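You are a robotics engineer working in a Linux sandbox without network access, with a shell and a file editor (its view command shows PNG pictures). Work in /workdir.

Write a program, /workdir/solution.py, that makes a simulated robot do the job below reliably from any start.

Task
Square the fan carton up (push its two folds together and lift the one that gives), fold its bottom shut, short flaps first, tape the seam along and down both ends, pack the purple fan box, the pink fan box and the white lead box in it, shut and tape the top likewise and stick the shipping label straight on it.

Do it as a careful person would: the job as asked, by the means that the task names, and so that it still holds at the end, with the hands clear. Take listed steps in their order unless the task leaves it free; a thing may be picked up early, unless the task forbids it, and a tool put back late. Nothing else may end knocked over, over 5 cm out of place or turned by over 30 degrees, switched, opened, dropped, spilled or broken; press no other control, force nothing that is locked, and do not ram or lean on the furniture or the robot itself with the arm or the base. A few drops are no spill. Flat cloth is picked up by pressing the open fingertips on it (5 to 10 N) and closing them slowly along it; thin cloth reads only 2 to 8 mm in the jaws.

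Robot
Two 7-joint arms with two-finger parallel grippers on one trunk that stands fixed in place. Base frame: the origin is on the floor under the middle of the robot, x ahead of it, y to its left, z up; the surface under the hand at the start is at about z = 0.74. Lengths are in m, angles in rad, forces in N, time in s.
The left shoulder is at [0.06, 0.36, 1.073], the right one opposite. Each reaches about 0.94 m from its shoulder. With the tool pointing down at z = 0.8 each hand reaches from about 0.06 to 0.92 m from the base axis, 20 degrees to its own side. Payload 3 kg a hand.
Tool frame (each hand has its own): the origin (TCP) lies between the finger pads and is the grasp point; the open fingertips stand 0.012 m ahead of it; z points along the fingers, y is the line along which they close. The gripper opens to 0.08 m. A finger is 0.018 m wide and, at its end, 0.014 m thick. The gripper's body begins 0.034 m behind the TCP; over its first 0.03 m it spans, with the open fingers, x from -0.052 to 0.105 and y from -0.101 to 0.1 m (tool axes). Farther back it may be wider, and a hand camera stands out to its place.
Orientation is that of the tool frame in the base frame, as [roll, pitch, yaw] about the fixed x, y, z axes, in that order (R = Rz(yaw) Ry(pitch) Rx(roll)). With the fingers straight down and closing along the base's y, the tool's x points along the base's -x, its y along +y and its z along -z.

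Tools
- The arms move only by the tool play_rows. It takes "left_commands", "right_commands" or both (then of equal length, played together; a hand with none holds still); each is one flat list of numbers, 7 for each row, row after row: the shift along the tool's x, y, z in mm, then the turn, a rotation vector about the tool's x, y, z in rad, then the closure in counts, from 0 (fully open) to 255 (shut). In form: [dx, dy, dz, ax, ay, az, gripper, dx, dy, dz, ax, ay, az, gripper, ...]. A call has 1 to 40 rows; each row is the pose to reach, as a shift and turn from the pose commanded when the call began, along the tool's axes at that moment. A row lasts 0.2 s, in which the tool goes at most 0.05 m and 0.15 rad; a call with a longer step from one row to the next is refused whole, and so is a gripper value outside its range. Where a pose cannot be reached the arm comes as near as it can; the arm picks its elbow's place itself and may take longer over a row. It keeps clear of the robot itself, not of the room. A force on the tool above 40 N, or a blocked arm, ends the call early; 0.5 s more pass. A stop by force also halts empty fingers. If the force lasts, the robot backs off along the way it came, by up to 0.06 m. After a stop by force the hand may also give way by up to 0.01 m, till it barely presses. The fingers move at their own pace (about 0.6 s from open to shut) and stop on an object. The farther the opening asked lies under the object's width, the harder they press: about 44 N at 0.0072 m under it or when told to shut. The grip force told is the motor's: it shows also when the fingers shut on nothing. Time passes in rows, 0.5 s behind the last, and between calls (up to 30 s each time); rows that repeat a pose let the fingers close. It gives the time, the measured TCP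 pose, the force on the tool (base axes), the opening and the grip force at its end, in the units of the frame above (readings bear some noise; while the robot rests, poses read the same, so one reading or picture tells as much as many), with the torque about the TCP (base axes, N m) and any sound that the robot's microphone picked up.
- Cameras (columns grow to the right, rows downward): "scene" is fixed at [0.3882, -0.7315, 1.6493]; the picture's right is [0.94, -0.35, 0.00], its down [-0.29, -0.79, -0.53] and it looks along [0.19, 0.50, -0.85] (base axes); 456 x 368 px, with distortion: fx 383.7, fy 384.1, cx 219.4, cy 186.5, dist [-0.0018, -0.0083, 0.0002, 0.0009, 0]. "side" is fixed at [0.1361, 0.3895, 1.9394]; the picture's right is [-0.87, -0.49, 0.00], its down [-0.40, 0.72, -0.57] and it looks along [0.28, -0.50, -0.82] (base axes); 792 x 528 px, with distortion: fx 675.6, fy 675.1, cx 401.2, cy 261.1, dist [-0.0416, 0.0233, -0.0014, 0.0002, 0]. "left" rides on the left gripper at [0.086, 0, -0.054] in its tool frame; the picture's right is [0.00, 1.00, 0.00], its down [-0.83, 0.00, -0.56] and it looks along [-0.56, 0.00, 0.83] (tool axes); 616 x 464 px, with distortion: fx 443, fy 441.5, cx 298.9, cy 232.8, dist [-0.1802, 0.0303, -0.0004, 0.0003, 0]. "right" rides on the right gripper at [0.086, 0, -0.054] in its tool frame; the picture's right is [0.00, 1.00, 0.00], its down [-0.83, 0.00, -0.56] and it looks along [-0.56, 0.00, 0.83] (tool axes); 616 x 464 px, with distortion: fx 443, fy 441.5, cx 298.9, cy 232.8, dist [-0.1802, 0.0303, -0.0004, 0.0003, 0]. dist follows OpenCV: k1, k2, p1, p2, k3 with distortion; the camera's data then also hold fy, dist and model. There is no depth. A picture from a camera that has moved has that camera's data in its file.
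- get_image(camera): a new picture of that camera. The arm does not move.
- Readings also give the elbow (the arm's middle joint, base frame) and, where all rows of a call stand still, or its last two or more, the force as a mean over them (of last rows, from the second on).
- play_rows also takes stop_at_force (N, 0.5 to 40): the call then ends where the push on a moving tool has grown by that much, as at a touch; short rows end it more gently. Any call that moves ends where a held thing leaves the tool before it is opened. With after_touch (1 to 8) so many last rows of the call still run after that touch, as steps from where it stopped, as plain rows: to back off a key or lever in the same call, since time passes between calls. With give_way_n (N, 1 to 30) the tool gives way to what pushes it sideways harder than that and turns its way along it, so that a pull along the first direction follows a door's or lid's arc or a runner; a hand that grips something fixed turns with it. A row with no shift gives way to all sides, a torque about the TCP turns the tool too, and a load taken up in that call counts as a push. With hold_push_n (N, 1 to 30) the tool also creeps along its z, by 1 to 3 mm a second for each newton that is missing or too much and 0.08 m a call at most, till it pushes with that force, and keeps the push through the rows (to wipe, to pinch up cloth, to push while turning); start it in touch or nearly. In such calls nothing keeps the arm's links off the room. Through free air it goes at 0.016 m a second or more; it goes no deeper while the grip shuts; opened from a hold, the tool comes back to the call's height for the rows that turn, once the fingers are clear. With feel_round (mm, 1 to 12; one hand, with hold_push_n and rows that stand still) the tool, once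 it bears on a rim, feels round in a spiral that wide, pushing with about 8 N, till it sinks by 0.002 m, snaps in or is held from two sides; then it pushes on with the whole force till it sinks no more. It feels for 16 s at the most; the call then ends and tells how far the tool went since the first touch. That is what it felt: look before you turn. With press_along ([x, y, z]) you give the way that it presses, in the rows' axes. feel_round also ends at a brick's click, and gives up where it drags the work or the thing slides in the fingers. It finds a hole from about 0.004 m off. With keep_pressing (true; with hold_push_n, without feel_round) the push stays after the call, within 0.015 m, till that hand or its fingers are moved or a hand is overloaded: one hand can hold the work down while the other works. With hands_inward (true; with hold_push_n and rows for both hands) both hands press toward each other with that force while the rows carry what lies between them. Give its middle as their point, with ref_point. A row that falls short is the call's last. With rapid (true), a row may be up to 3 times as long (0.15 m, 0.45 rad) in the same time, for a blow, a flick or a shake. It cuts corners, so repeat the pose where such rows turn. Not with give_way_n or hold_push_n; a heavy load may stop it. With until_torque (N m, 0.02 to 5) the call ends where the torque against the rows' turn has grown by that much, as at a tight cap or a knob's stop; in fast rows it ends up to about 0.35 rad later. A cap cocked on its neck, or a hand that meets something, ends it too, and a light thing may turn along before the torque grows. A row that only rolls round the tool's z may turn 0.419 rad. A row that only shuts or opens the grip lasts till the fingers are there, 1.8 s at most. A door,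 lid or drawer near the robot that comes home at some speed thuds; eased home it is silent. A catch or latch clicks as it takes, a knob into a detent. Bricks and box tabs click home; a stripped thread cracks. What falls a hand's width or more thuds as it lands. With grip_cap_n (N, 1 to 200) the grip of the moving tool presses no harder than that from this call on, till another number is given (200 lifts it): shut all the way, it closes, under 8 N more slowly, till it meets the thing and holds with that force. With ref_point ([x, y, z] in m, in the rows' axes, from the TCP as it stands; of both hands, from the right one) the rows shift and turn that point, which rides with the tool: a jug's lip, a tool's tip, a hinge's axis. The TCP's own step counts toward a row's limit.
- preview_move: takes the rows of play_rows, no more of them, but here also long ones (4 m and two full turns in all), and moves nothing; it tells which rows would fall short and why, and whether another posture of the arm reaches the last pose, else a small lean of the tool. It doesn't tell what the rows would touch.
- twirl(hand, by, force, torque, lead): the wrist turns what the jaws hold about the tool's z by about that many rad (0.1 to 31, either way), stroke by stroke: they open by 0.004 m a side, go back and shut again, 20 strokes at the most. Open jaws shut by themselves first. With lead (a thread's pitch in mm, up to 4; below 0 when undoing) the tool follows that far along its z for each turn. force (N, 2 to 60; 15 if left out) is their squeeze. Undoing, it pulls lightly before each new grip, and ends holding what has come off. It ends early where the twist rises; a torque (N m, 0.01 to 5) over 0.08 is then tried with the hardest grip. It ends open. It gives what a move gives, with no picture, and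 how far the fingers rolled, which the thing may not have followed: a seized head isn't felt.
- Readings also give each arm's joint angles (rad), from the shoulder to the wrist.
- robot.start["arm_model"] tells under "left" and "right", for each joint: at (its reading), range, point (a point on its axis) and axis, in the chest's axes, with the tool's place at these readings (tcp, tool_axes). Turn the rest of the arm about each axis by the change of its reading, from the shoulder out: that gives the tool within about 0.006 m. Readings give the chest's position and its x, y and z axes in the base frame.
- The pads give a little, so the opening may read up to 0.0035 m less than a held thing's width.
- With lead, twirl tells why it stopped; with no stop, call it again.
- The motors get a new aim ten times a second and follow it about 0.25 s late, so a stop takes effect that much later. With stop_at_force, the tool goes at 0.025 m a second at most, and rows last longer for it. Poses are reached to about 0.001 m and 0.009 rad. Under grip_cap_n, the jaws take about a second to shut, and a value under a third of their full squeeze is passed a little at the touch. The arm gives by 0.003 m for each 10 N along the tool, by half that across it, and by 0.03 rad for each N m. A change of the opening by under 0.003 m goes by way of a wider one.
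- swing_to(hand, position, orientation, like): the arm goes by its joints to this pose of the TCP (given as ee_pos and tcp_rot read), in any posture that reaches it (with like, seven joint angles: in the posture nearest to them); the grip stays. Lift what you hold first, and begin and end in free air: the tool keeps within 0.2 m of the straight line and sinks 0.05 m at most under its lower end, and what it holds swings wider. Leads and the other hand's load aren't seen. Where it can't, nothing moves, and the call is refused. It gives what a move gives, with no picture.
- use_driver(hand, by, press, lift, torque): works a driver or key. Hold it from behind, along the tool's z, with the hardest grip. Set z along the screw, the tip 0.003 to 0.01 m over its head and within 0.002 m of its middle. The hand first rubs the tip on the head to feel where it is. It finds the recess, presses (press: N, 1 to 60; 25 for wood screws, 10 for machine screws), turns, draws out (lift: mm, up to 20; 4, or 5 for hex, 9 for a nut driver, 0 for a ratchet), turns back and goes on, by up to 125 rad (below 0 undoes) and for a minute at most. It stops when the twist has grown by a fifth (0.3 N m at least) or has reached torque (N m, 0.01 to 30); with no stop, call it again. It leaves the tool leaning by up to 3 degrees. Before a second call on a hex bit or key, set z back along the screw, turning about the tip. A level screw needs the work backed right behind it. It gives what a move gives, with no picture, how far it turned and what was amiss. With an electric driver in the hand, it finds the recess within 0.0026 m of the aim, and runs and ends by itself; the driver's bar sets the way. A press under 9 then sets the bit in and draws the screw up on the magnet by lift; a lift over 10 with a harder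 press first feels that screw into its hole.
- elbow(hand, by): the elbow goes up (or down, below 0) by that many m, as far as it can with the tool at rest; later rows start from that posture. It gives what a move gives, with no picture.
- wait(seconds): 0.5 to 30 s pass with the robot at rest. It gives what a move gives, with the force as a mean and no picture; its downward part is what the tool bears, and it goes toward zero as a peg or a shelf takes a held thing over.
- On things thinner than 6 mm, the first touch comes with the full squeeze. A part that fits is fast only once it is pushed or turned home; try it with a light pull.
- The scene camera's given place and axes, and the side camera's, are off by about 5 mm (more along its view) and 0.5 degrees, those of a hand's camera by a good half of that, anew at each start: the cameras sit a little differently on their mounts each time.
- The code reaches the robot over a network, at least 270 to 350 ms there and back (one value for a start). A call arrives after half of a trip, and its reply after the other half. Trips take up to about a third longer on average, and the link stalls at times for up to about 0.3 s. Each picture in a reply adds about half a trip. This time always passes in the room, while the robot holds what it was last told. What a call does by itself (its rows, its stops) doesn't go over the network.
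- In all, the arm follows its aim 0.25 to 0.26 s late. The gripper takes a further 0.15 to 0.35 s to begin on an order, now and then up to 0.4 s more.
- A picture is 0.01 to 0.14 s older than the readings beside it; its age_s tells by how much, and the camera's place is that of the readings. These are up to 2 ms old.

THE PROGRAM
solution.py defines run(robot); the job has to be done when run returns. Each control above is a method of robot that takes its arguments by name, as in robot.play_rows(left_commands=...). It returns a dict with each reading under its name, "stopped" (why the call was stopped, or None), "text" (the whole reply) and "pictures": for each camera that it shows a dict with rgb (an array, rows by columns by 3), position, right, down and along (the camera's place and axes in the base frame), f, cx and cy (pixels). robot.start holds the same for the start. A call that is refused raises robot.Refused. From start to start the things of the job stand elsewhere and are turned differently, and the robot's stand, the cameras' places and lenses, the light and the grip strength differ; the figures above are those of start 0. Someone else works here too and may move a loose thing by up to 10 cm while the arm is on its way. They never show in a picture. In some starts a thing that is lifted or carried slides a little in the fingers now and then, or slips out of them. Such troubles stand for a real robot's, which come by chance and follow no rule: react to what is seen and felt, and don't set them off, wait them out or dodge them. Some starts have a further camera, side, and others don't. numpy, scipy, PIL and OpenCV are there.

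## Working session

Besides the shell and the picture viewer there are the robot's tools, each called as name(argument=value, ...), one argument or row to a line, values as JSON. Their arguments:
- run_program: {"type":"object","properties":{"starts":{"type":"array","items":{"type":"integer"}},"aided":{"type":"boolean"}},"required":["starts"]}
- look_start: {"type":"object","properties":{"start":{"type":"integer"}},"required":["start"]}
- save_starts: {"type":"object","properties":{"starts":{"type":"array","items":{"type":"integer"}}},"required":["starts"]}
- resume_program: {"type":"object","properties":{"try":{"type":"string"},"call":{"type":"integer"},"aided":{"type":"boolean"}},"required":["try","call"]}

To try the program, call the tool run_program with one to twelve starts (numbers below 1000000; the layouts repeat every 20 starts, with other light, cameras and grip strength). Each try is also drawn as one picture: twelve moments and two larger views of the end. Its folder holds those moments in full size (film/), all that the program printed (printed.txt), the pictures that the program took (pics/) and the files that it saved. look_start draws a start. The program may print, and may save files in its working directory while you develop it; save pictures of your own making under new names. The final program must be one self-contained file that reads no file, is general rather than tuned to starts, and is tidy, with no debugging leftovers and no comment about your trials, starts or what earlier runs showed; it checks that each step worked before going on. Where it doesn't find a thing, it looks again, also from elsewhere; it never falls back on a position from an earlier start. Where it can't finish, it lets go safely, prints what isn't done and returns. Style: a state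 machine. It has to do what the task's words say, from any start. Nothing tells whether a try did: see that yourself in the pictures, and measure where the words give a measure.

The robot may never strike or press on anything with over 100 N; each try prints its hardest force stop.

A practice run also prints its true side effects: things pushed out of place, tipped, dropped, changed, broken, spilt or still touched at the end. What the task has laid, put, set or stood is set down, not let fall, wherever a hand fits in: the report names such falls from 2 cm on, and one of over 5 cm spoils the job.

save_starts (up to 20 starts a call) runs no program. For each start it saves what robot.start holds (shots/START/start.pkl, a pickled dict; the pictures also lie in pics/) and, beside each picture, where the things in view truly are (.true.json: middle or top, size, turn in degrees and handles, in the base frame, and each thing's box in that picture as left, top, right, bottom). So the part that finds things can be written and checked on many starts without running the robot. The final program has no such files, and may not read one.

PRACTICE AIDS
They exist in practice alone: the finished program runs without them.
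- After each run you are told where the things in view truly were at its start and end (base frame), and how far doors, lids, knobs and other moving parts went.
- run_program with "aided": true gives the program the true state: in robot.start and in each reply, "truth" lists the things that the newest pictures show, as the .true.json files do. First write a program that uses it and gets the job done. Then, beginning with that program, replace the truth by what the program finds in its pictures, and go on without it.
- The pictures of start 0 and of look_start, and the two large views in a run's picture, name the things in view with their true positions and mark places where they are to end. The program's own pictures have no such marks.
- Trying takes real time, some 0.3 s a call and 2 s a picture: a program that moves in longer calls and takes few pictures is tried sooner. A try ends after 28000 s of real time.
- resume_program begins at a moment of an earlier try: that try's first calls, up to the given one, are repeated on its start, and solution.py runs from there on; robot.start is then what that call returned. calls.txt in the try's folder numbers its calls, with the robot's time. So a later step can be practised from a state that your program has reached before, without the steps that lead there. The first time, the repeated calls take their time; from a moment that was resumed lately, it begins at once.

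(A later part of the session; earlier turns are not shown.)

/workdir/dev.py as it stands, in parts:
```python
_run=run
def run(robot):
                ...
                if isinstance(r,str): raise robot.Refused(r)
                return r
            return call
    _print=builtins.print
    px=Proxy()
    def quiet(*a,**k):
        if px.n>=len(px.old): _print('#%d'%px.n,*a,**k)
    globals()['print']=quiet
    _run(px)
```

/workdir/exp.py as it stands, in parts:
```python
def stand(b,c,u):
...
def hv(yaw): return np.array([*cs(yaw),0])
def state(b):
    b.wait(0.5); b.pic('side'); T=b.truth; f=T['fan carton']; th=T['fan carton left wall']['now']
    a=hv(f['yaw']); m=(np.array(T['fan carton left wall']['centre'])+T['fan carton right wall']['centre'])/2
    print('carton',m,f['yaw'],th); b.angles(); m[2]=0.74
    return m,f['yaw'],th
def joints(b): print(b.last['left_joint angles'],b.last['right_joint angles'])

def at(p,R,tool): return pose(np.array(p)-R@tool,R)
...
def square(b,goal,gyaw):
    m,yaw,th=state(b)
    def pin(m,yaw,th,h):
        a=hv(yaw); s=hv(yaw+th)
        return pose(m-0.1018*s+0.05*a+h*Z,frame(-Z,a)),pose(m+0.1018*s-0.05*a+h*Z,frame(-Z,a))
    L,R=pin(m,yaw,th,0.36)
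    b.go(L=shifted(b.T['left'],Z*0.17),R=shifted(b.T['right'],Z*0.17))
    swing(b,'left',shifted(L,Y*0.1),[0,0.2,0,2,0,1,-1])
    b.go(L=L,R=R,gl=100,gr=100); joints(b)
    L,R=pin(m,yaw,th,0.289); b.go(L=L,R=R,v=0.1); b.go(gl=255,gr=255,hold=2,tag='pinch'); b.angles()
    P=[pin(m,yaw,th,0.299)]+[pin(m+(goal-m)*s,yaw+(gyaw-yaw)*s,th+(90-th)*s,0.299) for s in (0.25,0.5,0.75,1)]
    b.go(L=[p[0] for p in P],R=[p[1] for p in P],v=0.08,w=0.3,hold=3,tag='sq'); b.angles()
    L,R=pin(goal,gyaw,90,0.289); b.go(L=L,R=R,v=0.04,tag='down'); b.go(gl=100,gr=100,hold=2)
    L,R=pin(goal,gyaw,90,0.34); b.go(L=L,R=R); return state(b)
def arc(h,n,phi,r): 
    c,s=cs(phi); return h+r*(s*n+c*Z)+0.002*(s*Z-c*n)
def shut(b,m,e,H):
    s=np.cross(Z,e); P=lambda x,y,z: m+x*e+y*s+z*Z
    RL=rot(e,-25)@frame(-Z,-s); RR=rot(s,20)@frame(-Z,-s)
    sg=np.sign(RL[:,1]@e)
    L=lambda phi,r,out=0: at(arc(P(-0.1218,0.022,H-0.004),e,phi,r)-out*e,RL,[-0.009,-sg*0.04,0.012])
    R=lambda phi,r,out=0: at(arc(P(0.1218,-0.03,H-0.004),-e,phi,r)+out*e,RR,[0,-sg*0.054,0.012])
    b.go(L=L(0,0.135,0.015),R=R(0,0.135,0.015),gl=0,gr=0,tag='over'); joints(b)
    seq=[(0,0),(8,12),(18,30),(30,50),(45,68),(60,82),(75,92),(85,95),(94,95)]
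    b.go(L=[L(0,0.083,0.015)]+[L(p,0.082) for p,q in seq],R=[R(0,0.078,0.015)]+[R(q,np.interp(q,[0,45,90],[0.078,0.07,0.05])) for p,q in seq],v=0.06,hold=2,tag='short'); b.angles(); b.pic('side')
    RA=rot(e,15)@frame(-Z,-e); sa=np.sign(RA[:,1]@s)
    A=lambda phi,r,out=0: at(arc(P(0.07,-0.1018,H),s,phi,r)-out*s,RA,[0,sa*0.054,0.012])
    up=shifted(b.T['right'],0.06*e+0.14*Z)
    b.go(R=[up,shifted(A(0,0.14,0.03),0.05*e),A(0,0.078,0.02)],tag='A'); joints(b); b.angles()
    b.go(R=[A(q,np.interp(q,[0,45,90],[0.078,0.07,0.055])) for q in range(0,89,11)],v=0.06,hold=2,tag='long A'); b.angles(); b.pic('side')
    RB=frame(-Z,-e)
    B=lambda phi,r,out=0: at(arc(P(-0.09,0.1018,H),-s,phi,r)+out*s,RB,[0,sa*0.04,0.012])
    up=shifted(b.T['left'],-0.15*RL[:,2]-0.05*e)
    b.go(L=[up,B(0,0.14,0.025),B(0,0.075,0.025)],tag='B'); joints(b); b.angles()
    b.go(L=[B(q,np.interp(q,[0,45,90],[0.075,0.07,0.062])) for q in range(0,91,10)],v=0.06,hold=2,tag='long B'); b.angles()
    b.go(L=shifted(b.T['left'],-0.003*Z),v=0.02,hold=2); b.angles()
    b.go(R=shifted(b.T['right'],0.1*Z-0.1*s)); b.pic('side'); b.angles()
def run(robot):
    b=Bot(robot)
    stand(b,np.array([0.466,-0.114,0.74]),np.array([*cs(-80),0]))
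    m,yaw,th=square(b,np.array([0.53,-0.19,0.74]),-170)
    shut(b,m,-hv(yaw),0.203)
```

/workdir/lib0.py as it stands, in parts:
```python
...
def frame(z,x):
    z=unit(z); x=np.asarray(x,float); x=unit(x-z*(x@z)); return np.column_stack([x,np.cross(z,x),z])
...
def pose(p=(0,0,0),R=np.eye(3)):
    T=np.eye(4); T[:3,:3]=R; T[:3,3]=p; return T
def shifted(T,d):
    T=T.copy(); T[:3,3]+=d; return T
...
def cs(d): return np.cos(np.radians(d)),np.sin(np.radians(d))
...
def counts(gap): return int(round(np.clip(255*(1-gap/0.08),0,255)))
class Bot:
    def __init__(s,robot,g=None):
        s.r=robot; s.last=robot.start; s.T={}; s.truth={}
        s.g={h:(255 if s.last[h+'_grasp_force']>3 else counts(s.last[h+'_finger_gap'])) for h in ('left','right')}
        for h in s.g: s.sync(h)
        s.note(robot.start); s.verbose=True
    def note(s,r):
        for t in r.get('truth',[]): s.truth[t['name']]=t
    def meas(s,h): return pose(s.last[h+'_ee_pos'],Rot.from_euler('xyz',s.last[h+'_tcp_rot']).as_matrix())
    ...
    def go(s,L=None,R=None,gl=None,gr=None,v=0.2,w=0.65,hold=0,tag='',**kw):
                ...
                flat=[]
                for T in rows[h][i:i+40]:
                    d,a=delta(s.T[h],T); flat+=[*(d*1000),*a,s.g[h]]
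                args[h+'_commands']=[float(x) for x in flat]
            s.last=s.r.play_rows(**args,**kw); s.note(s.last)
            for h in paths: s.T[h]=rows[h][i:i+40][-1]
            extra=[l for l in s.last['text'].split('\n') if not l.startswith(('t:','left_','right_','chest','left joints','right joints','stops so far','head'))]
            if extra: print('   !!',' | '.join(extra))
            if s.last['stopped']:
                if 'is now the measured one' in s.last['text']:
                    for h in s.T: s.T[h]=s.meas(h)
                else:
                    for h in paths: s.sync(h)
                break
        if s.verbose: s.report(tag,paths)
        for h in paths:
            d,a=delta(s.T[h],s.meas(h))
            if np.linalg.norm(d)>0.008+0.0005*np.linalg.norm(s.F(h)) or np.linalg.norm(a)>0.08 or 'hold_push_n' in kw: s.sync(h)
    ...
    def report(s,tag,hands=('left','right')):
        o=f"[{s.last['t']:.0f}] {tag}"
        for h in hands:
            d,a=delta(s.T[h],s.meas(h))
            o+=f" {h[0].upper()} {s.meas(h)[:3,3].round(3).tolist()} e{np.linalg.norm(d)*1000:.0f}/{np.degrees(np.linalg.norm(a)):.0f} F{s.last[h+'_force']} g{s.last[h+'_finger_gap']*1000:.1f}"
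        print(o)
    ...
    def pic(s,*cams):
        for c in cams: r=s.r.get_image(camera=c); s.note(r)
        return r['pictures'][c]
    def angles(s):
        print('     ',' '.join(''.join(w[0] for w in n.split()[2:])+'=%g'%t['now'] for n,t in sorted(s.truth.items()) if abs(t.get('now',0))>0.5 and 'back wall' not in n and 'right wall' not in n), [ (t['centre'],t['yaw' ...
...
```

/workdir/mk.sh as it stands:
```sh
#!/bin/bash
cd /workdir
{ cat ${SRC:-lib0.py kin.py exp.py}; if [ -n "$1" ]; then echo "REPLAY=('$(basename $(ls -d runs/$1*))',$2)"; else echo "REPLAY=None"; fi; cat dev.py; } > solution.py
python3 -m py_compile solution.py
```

```bash
cd /workdir; cp exp.py exp_foldb.py
python3 - <<'EOF'
s=open('lib0.py').read()
s=s.replace("""            if s.last['stopped']:
""","""            if s.strict and ('out of reach' in s.last['text'] or 'leant' in s.last['text'] or s.last['stopped'] and 'stop_at_force' not in kw): s.report(tag); s.angles(); s.pic('side'); raise Abort()
            if s.last['stopped']:
""").replace("class Bot:","class Abort(Exception): pass\nclass Bot:\n    strict=True")
open('lib0.py','w').write(s)
s=open('dev.py').read()
s=s.replace("    _run(px)","    try: _run(px)\n    except Abort: print('ABORT')")
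open('dev.py','w').write(s)
s=open('exp.py').read()
s=s.replace("""        return pose(m-0.1018*s+0.05*a+h*Z,frame(-Z,a)),pose(m+0.1018*s-0.05*a+h*Z,frame(-Z,a))""","""        return pose(m-0.1218*a+(h-0.004)*Z,frame(-Z,-s)),pose(m+0.1218*a+(h-0.004)*Z,frame(-Z,s))""")
s=s.replace("[0,0.2,0,2,0,1,-1]","[0.3,0.1,0.3,1.85,0,1.2,0.3]")
s=s[:s.index('def shut(')]+'''
def shut(b,m,e,H):
    s=np.cross(Z,e); P=lambda x,y,z: m+x*e+y*s+z*Z
    def short(sg,side,phi,r,out=0):
        R=frame(-Z,side*s); n=-sg*e; k=np.sign(R[:,1]@n)
        return at(arc(P(sg*0.1218,-side*0.025,H-0.004),n,phi,r)-out*n,R,[0,k*np.interp(phi,[89,91],[0.054,0.040]),0.012])
    def both(seq,**kw): b.go(L=[short(1,1,*k) for k in seq],R=[short(-1,-1,*k) for k in seq],**kw); b.angles()
    both([(0,0.135,0.015)],gl=0,gr=0); joints(b)
    both([(0,0.08,0.015)]+[(p,np.interp(p,[0,45,85],[0.08,0.07,0.056])) for p in (0,15,30,45,60,75,85)]+[(p,np.interp(p,[95,150],[0.042,0.036])) for p in (95,110,125,140,150,158)],v=0.06,hold=3,tag='short')
    b.go(L=shifted(b.T['left'],Z*0.19),R=shifted(b.T['right'],Z*0.19),v=0.1); b.angles()
    RA=frame(-Z,-e); sa=np.sign(RA[:,1]@s)
    A=lambda phi,r,out=0: at(arc(P(0.06,-0.1018,H),s,phi,r)-out*s,RA,[0,sa*0.054,0.012])
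    B=lambda phi,r,out=0: at(arc(P(-0.07,0.1018,H),-s,phi,r)+out*s,RA,[0,sa*0.04,0.012])
    b.go(L=[shifted(b.T['left'],s*0.15),B(0,0.14,0.06),B(0,0.14,0.02)],R=[shifted(b.T['right'],-s*0.15),A(0,0.14,0.06),A(0,0.14,0.02)]); joints(b)
    seq=[(0,0),(8,12),(18,30),(30,50),(45,68),(60,82),(75,88),(85,88),(90,88)]
    b.go(L=[B(0,0.075,0.02)]+[B(p,np.interp(p,[0,45,90],[0.075,0.07,0.062])) for p,q in seq],R=[A(0,0.075,0.02)]+[A(q,np.interp(q,[0,45,90],[0.075,0.062,0.035])) for p,q in seq],v=0.06,hold=2,tag='long'); b.angles()
    b.go(L=shifted(b.T['left'],-0.003*Z),v=0.02,hold=2); b.angles()
    b.go(R=shifted(b.T['right'],0.1*Z-0.1*s)); b.pic('side'); b.angles()
GRIP=pose((-0.182,0.033,0),np.diag([-1.,1,-1]))
def fetch(b):
    a=np.array([*cs(-5),0]); l=np.cross(Z,a); roll=np.array([0.556,-0.524,0.769])+0.035*a+0.009*l
    H=pose(roll+0.107*a-0.060*l,frame(Z,a))@GRIP
    b.go(R=[shifted(H,Z*0.27),shifted(H,Z*0.1)],gr=90)
    b.go(R=H,v=0.1); b.go(gr=255,hold=3,tag='grip')
    b.go(R=shifted(H,Z*0.35)); return H
def run(robot):
    b=Bot(robot)
    stand(b,np.array([0.466,-0.114,0.74]),np.array([*cs(-80),0]))
    m,yaw,th=square(b,np.array([0.54,-0.19,0.74]),-170)
    shut(b,m,-hv(yaw),0.203)
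    fetch(b); m,yaw,th=state(b)
'''
open('exp.py','w').write(s)
EOF
./mk.sh 017 22
```

```text
(no output)
```

resume_program(
  try="017_start6",
  call=22,
  aided=true,
)

```text
start 6: the program ran to its end; ended at 72 s after 7 calls; force stops 1, the hardest at 43 N; side effects: pk carton left bottom is still touched; pk carton front bottom is still touched; picture: runs/020_start6/film.png
truly, at the start (base frame, m): fan carton middle [0.466, -0.114, 0.742], turned -80.0 degrees; purple fan box middle [0.504, 0.168, 0.778], turned -97.0 degrees; fan carton inside top [0.422, -0.122, 0.843], turned -80.0 degrees; pink fan box middle [0.569, 0.271, 0.778], turned 77.0 degrees; white lead box middle [0.448, 0.082, 0.76], turned -79.0 degrees; shipping label middle [0.679, 0.138, 0.815], turned -103.0 degrees; fan carton back top flap middle [0.601, -0.292, 0.753], turned to 0.0 degrees (shut 90.0, open 0.0); label feeder middle [0.704, 0.132, 0.777], turned -103.0 degrees; leaflet middle [0.853, -0.303, 0.873], turned -93.0 degrees; fan carton back wall middle [0.502, -0.31, 0.753], turned to 178.0 degrees (shut 90.0, open 0.0); fan carton front top flap middle [0.566, -0.096, 0.742], turned to 0.0 degrees (shut 90.0, open 0.0); fan carton left top flap middle [0.558, -0.077, 0.749], turned to 0.0 degrees (shut 90.0, open 0.0); new impeller middle [0.523, 0.465, 0.752], turned -90.0 degrees; fan carton left wall middle [0.462, -0.094, 0.749], turned to 2.0 degrees (shut 90.0, open 0.0); red scrap tray middle [0.648, 0.425, 0.755], turned -90.0 degrees; fan carton back bottom flap middle [0.402, -0.328, 0.753], turned to 0.0 degrees (shut 90.0, open 0.0)
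truly, at the end (base frame, m): fan carton middle [0.438, -0.141, 0.891], turned -117.0 degrees; purple fan box middle [0.504, 0.168, 0.778], turned -97.0 degrees; fan carton inside top [0.529, -0.187, 0.936], turned -117.0 degrees; pink fan box middle [0.569, 0.271, 0.778], turned 77.0 degrees; white lead box middle [0.448, 0.082, 0.76], turned -79.0 degrees; shipping label middle [0.679, 0.138, 0.815], turned -103.0 degrees; fan carton left bottom flap middle [0.589, -0.069, 0.988], turned to -7.4 degrees (shut 90.0, open 0.0); fan carton right bottom flap middle [0.475, -0.293, 0.989], turned to -1.0 degrees (shut 90.0, open 0.0); fan carton front bottom flap middle [0.437, -0.14, 0.993], turned to -1.5 degrees (shut 90.0, open 0.0); fan carton right wall middle [0.475, -0.292, 0.891], turned to 92.1 degrees (shut 90.0, open 0.0); fan carton left wall middle [0.586, -0.075, 0.891], turned to 92.1 degrees (shut 90.0, open 0.0); fan carton back bottom flap middle [0.623, -0.227, 0.993], turned to 0.0 degrees (shut 90.0, open 0.0); fan carton back wall middle [0.623, -0.227, 0.891], turned to 87.9 degrees (shut 90.0, open 0.0); fan carton right top flap middle [0.475, -0.292, 0.794], turned to 0.0 degrees (shut 90.0, open 0.0); fan carton left top flap middle [0.587, -0.074, 0.794], turned to -1.4 degrees (shut 90.0, open 0.0); fan carton front top flap middle [0.437, -0.14, 0.79], turned to -2.0 degrees (shut 90.0, open 0.0)
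truly, parts that move: fan carton back top flap turns from 90 (shut) to 0 (open) degrees: 0 at the start, 0 to 0 on the way, 0 at the end; fan carton back wall turns from 90 (shut) to 0 (open) degrees: 178 at the start, 66.8 to 178 on the way, 87.9 at the end; fan carton front top flap turns from 90 (shut) to 0 (open) degrees: 0 at the start, -2 to 0.1 on the way, -2 at the end; fan carton left top flap turns from 90 (shut) to 0 (open) degrees: 0 at the start, -1.4 to 0 on the way, -1.4 at the end; fan carton left wall turns from 90 (shut) to 0 (open) degrees: 2 at the start, 2 to 113.2 on the way, 92.1 at the end; fan carton back bottom flap turns from 90 (shut) to 0 (open) degrees: 0 at the start, 0 to 0 on the way, 0 at the end; fan carton left bottom flap turns from 90 (shut) to 0 (open) degrees: 0 at the start, -7.5 to 0 on the way, -7.4 at the end; fan carton right bottom flap turns from 90 (shut) to 0 (open) degrees: -0 at the start, -1 to -0 on the way, -1 at the end
#24 carton [ 0.474 -0.165  0.891] -129.0 113.2
#24       btf=0.7 lw=113.2 [([0.376, -0.137, 0.891], -129.0, 90)]
#25 [59]  L [0.435, 0.024, 1.122] e1/0 F[0.4, -0.2, 0.3] g39.7 R [0.505, -0.39, 1.122] e2/0 F[-0.3, -0.4, -0.7] g39.1
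#27 [70]  L [0.55, -0.07, 1.096] e1/0 F[-0.3, 0.1, -0.7] g48.3 R [0.398, -0.259, 1.097] e2/0 F[0.6, 0.2, 0.2] g49.2
#27 [0.41, 0.325, 0.363, 1.592, -0.119, 1.248, 0.518] [0.07, -0.648, 0.195, 2.601, 0.126, 1.182, -2.691]
#28    !! stopped in row 4 (left hand): the force on the tool passed its limit at 43 N (the readings are from after the stop); the commanded pose is now the measured one
#28 [72]  L [0.552, -0.072, 1.05] e25/2 F[-1.4, 0.4, 4.3] g48.3 R [0.397, -0.259, 1.029] e4/0 F[0.4, -0.1, 0.2] g49.2
#28       btf=0.7 fbf=-1.5 ftf=-1.9 lbf=-7.5 ltf=-1.4 lw=92.1 rbf=-1 [([0.438, -0.14, 0.891], -117.0, 90)]
#29 ABORT
```

```bash
cd /workdir; ls
```

```text
__pycache__
dev.py
exp.py
exp_diamond.py
exp_foldb.py
exp_gun.py
exp_sq.py
exp_stand.py
kin.py
layouts.py
lib0.py
logs.py
mk.sh
mont.py
pics
runs
shots
solution.py
start0
v
```

```bash
cd /workdir; cat lib0.py; cat kin.py
```

```text
import numpy as np, cv2, time, pickle
from scipy.spatial.transform import Rotation as Rot
np.set_printoptions(precision=4, suppress=True, linewidth=160)
X,Y,Z=np.eye(3)
def unit(v):
    v=np.asarray(v,float); return v/np.linalg.norm(v)
def frame(z,x):
    z=unit(z); x=np.asarray(x,float); x=unit(x-z*(x@z)); return np.column_stack([x,np.cross(z,x),z])
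def rot(axis,deg): return Rot.from_rotvec(unit(axis)*np.radians(deg)).as_matrix()
def pose(p=(0,0,0),R=np.eye(3)):
    T=np.eye(4); T[:3,:3]=R; T[:3,3]=p; return T
def shifted(T,d):
    T=T.copy(); T[:3,3]+=d; return T
def turned(T,axis,deg,about):
    R=rot(axis,deg); about=np.asarray(about,float); return pose(about-R@about,R)@T
inv=np.linalg.inv
def cs(d): return np.cos(np.radians(d)),np.sin(np.radians(d))
def delta(A,B): return A[:3,:3].T@(B[:3,3]-A[:3,3]),Rot.from_matrix(A[:3,:3].T@B[:3,:3]).as_rotvec()
def between(A,B,s):
    d,a=delta(A,B); return A@pose(d*s,Rot.from_rotvec(a*s).as_matrix())
DOWN=frame([0,0,-1],[-1,0,0])
CAM_P=np.array([0.086,0,-0.054]); CAM_ALONG=unit([-0.56,0,0.83])
def counts(gap): return int(round(np.clip(255*(1-gap/0.08),0,255)))
class Abort(Exception): pass
class Bot:
    strict=True
    def __init__(s,robot,g=None):
        s.r=robot; s.last=robot.start; s.T={}; s.truth={}
        s.g={h:(255 if s.last[h+'_grasp_force']>3 else counts(s.last[h+'_finger_gap'])) for h in ('left','right')}
        for h in s.g: s.sync(h)
        s.note(robot.start); s.verbose=True
    def note(s,r):
        for t in r.get('truth',[]): s.truth[t['name']]=t
    def meas(s,h): return pose(s.last[h+'_ee_pos'],Rot.from_euler('xyz',s.last[h+'_tcp_rot']).as_matrix())
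    def F(s,h): return np.array(s.last[h+'_force'])
    def sync(s,h):
        T=s.meas(h); f=T[:3,:3].T@s.F(h)
        if np.linalg.norm(f)>2.5: T=T@pose(-f*np.array([.0004,.0004,.0003]))
        s.T[h]=T
    def go(s,L=None,R=None,gl=None,gr=None,v=0.2,w=0.65,hold=0,tag='',**kw):
        paths={h:([P] if isinstance(P,np.ndarray) else list(P)) for h,P in (('left',L),('right',R)) if P is not None}
        for h,g in (('left',gl),('right',gr)):
            if g is not None:
                s.g[h]=g; paths.setdefault(h,[s.T[h]])
        m=max(len(P) for P in paths.values())
        rows={h:[] for h in paths}; prev={h:s.T[h] for h in paths}
        for k in range(m):
            nxt={h:P[min(k,len(P)-1)] for h,P in paths.items()}; n=1
            for h in paths:
                d,a=delta(prev[h],nxt[h]); n=max(n,int(np.ceil(np.linalg.norm(d)/(v*.2)-1e-6)),int(np.ceil(np.linalg.norm(a)/(w*.2)-1e-6)))
            for h in paths: rows[h]+=[between(prev[h],nxt[h],i/n) for i in range(1,n+1)]
            prev=nxt
        for h in paths: rows[h]+=[prev[h]]*hold
        N=len(rows[h])
        for i in range(0,N,40):
            args={}
            for h in paths:
                flat=[]
                for T in rows[h][i:i+40]:
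                    d,a=delta(s.T[h],T); flat+=[*(d*1000),*a,s.g[h]]
                args[h+'_commands']=[float(x) for x in flat]
            s.last=s.r.play_rows(**args,**kw); s.note(s.last)
            for h in paths: s.T[h]=rows[h][i:i+40][-1]
            extra=[l for l in s.last['text'].split('\n') if not l.startswith(('t:','left_','right_','chest','left joints','right joints','stops so far','head'))]
            if extra: print('   !!',' | '.join(extra))
            if s.strict and ('out of reach' in s.last['text'] or 'leant' in s.last['text'] or s.last['stopped'] and 'stop_at_force' not in kw): s.report(tag); s.angles(); s.pic('side'); raise Abort()
            if s.last['stopped']:
                if 'is now the measured one' in s.last['text']:
                    for h in s.T: s.T[h]=s.meas(h)
                else:
                    for h in paths: s.sync(h)
                break
        if s.verbose: s.report(tag,paths)
        for h in paths:
            d,a=delta(s.T[h],s.meas(h))
            if np.linalg.norm(d)>0.008+0.0005*np.linalg.norm(s.F(h)) or np.linalg.norm(a)>0.08 or 'hold_push_n' in kw: s.sync(h)
        return s.last['stopped']
    def report(s,tag,hands=('left','right')):
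        o=f"[{s.last['t']:.0f}] {tag}"
        for h in hands:
            d,a=delta(s.T[h],s.meas(h))
            o+=f" {h[0].upper()} {s.meas(h)[:3,3].round(3).tolist()} e{np.linalg.norm(d)*1000:.0f}/{np.degrees(np.linalg.norm(a)):.0f} F{s.last[h+'_force']} g{s.last[h+'_finger_gap']*1000:.1f}"
        print(o)
    def wait(s,t): s.last=s.r.wait(seconds=t); s.note(s.last)
    def pic(s,*cams):
        for c in cams: r=s.r.get_image(camera=c); s.note(r)
        return r['pictures'][c]
    def angles(s):
        print('     ',' '.join(''.join(w[0] for w in n.split()[2:])+'=%g'%t['now'] for n,t in sorted(s.truth.items()) if abs(t.get('now',0))>0.5 and 'back wall' not in n and 'right wall' not in n), [ (t['centre'],t['yaw'],t['tilt']) for n,t in s.truth.items() if n=='fan carton'])
    def look(s,h,target,dist,az,el):
        a=np.array([cs(az)[0]*cs(el)[0],cs(az)[1]*cs(el)[0],-cs(el)[1]])
        R=rot([0,0,1],az)@rot([0,1,0],el-56)@DOWN
        s.go(**{h[0].upper():pose(np.array(target)-a*dist-R@CAM_P,R)})
        return s.pic(h)
def project(pic,P):
    P=np.atleast_2d(P)-pic['position']; x,y,z=P@pic['right'],P@pic['down'],P@pic['along']
    x,y=x/z,y/z; k1,k2,p1,p2,k3=pic['dist']; r2=x*x+y*y; k=1+r2*(k1+r2*(k2+r2*k3))
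    return np.column_stack([(x*k+2*p1*x*y+p2*(r2+2*x*x))*pic['f']+pic['cx'],(y*k+p1*(r2+2*y*y)+2*p2*x*y)*pic['fy']+pic['cy']])
def rays(pic,uv):
    K=np.array([[pic['f'],0,pic['cx']],[0,pic['fy'],pic['cy']],[0,0,1]])
    xy=cv2.undistortPointsIter(np.asarray(uv,float).reshape(-1,1,2),K,np.asarray(pic['dist'],float),None,None,(3,30,1e-6)).reshape(-1,2)
    return xy[:,:1]*pic['right']+xy[:,1:]*pic['down']+pic['along']
def on_plane(pic,uv,z):
    d=rays(pic,uv); return pic['position']+d*((z-pic['position'][2])/d[:,2])[:,None]
def ortho(pic,o,a,b,wa,wb,res,grid=0.02):
    "picture rectified on the plane o + s a + t b"
    s=np.arange(wa[0],wa[1],res); t=np.arange(wb[0],wb[1],res); S,T=np.meshgrid(s,t)
    uv=project(pic,o+S.reshape(-1,1)*a+T.reshape(-1,1)*b).astype(np.float32).reshape(*S.shape,2)
    im=cv2.remap(np.ascontiguousarray(pic['rgb'][...,::-1]),uv[...,0],uv[...,1],cv2.INTER_CUBIC)
    if grid:
        ov=im.copy()
        for v in np.arange(np.ceil(wa[0]/grid),wa[1]/grid)*grid:
            i=int((v-wa[0])/res); cv2.line(ov,(i,0),(i,9999),(0,255,255) if abs(v)>1e-6 else (0,0,255),1); cv2.putText(im,'%d'%round(v*1000),(i+2,12),0,0.35,(255,0,0),1)
        for v in np.arange(np.ceil(wb[0]/grid),wb[1]/grid)*grid:
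            i=int((v-wb[0])/res); cv2.line(ov,(0,i),(9999,i),(0,255,255) if abs(v)>1e-6 else (0,0,255),1); cv2.putText(im,'%d'%round(v*1000),(2,i-2),0,0.35,(255,0,0),1)
        im=cv2.addWeighted(im,0.75,ov,0.25,0)
    return im
def loadpic(f):
    import json
    p={k:(np.array(v) if isinstance(v,list) else v) for k,v in json.load(open(f[:-4]+'.json')).items()}; p['rgb']=cv2.imread(f)[...,::-1].copy(); return p
def tip(p,R): return pose(np.array(p)-R[:,2]*0.012,R)
class Arm:
    """Kinematics of one arm, from the model that the robot gives."""
    def __init__(s,start,hand):
        m=start['arm_model'][hand]
        C=pose(start['chest position'],np.array(start['chest axes']).T)
        s.q0=np.array(m['at']); s.lo,s.hi=np.array(m['range']).T
        s.pts=np.array(m['point'])@C[:3,:3].T+C[:3,3]; s.ax=np.array([unit(a) for a in np.array(m['axis'])@C[:3,:3].T])
        A=np.array(m['tool_axes']); s.M=C@pose(m['tcp'],frame(A[2],A[0]))
        s.K=np.array([[[0,-a[2],a[1]],[a[2],0,-a[0]],[-a[1],a[0],0]] for a in s.ax]); s.K2=s.K@s.K
    def fk(s,q):
        d=q-s.q0; Rs=np.eye(3)+np.sin(d)[:,None,None]*s.K+(1-np.cos(d))[:,None,None]*s.K2
        R=np.eye(3); t=np.zeros(3); P=np.empty((7,3)); A=np.empty((7,3))
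        for i in range(7):
            P[i]=R@s.pts[i]+t; A[i]=R@s.ax[i]; R=R@Rs[i]; t=P[i]-R@s.pts[i]
        return pose(t,R)@s.M,P,A
    def margin(s,q): return np.minimum(q-s.lo,s.hi-q)
    def ik(s,T,q,steps=40,centre=0.3):
        q=np.array(q,float)
        for k in range(steps):
            F,P,A=s.fk(q); E=T[:3,:3]@F[:3,:3].T
            a=0.5*np.array([E[2,1]-E[1,2],E[0,2]-E[2,0],E[1,0]-E[0,1]]); sn=np.linalg.norm(a)
            if sn>1e-9: a*=np.arctan2(sn,(np.trace(E)-1)/2)/sn
            e=np.r_[T[:3,3]-F[:3,3],0.3*a]
            J=np.vstack([np.cross(A,F[:3,3]-P).T,0.3*A.T])
            Ji=J.T@inv(J@J.T+2e-4*np.eye(6))
            g=(1/(q-s.lo+0.1)**2-1/(s.hi-q+0.1)**2)*centre*(k<steps-4)
            n=g-Ji@(J@g); n*=min(1,0.08/(np.abs(n).max()+1e-9))
            dq=Ji@e+n; dq*=min(1,0.4/(np.abs(dq).max()+1e-9))
            q=np.clip(q+dq,s.lo,s.hi)
            if np.linalg.norm(e)<2e-4 and np.abs(n).max()<4e-3: break
        return q,np.linalg.norm(e)
    def postures(s,T,n=16):
        rng=np.random.default_rng(0); out=[]
        for k in range(n):
            q,e=s.ik(T,s.q0 if k==0 else rng.uniform(s.lo*.7+s.hi*.3,s.lo*.2+s.hi*.8) if k%2 else rng.uniform(s.lo,s.hi),80)
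            if e<2e-3 and all(np.abs(q-o).max()>0.3 for o in out): out.append(q)
        return sorted(out,key=lambda q:-s.margin(q).min())
    def follow(s,path,q):
        qs=[]; worst=0; prev=s.fk(q)[0]
        for T in path:
            d,a=delta(prev,T); n=max(1,int(np.linalg.norm(d)/0.06+np.linalg.norm(a)/0.25))
            for i in range(1,n+1):
                q,e=s.ik(between(prev,T,i/n),q,10); worst=max(worst,e); qs.append(q)
            prev=T
        return np.array(qs),worst
```

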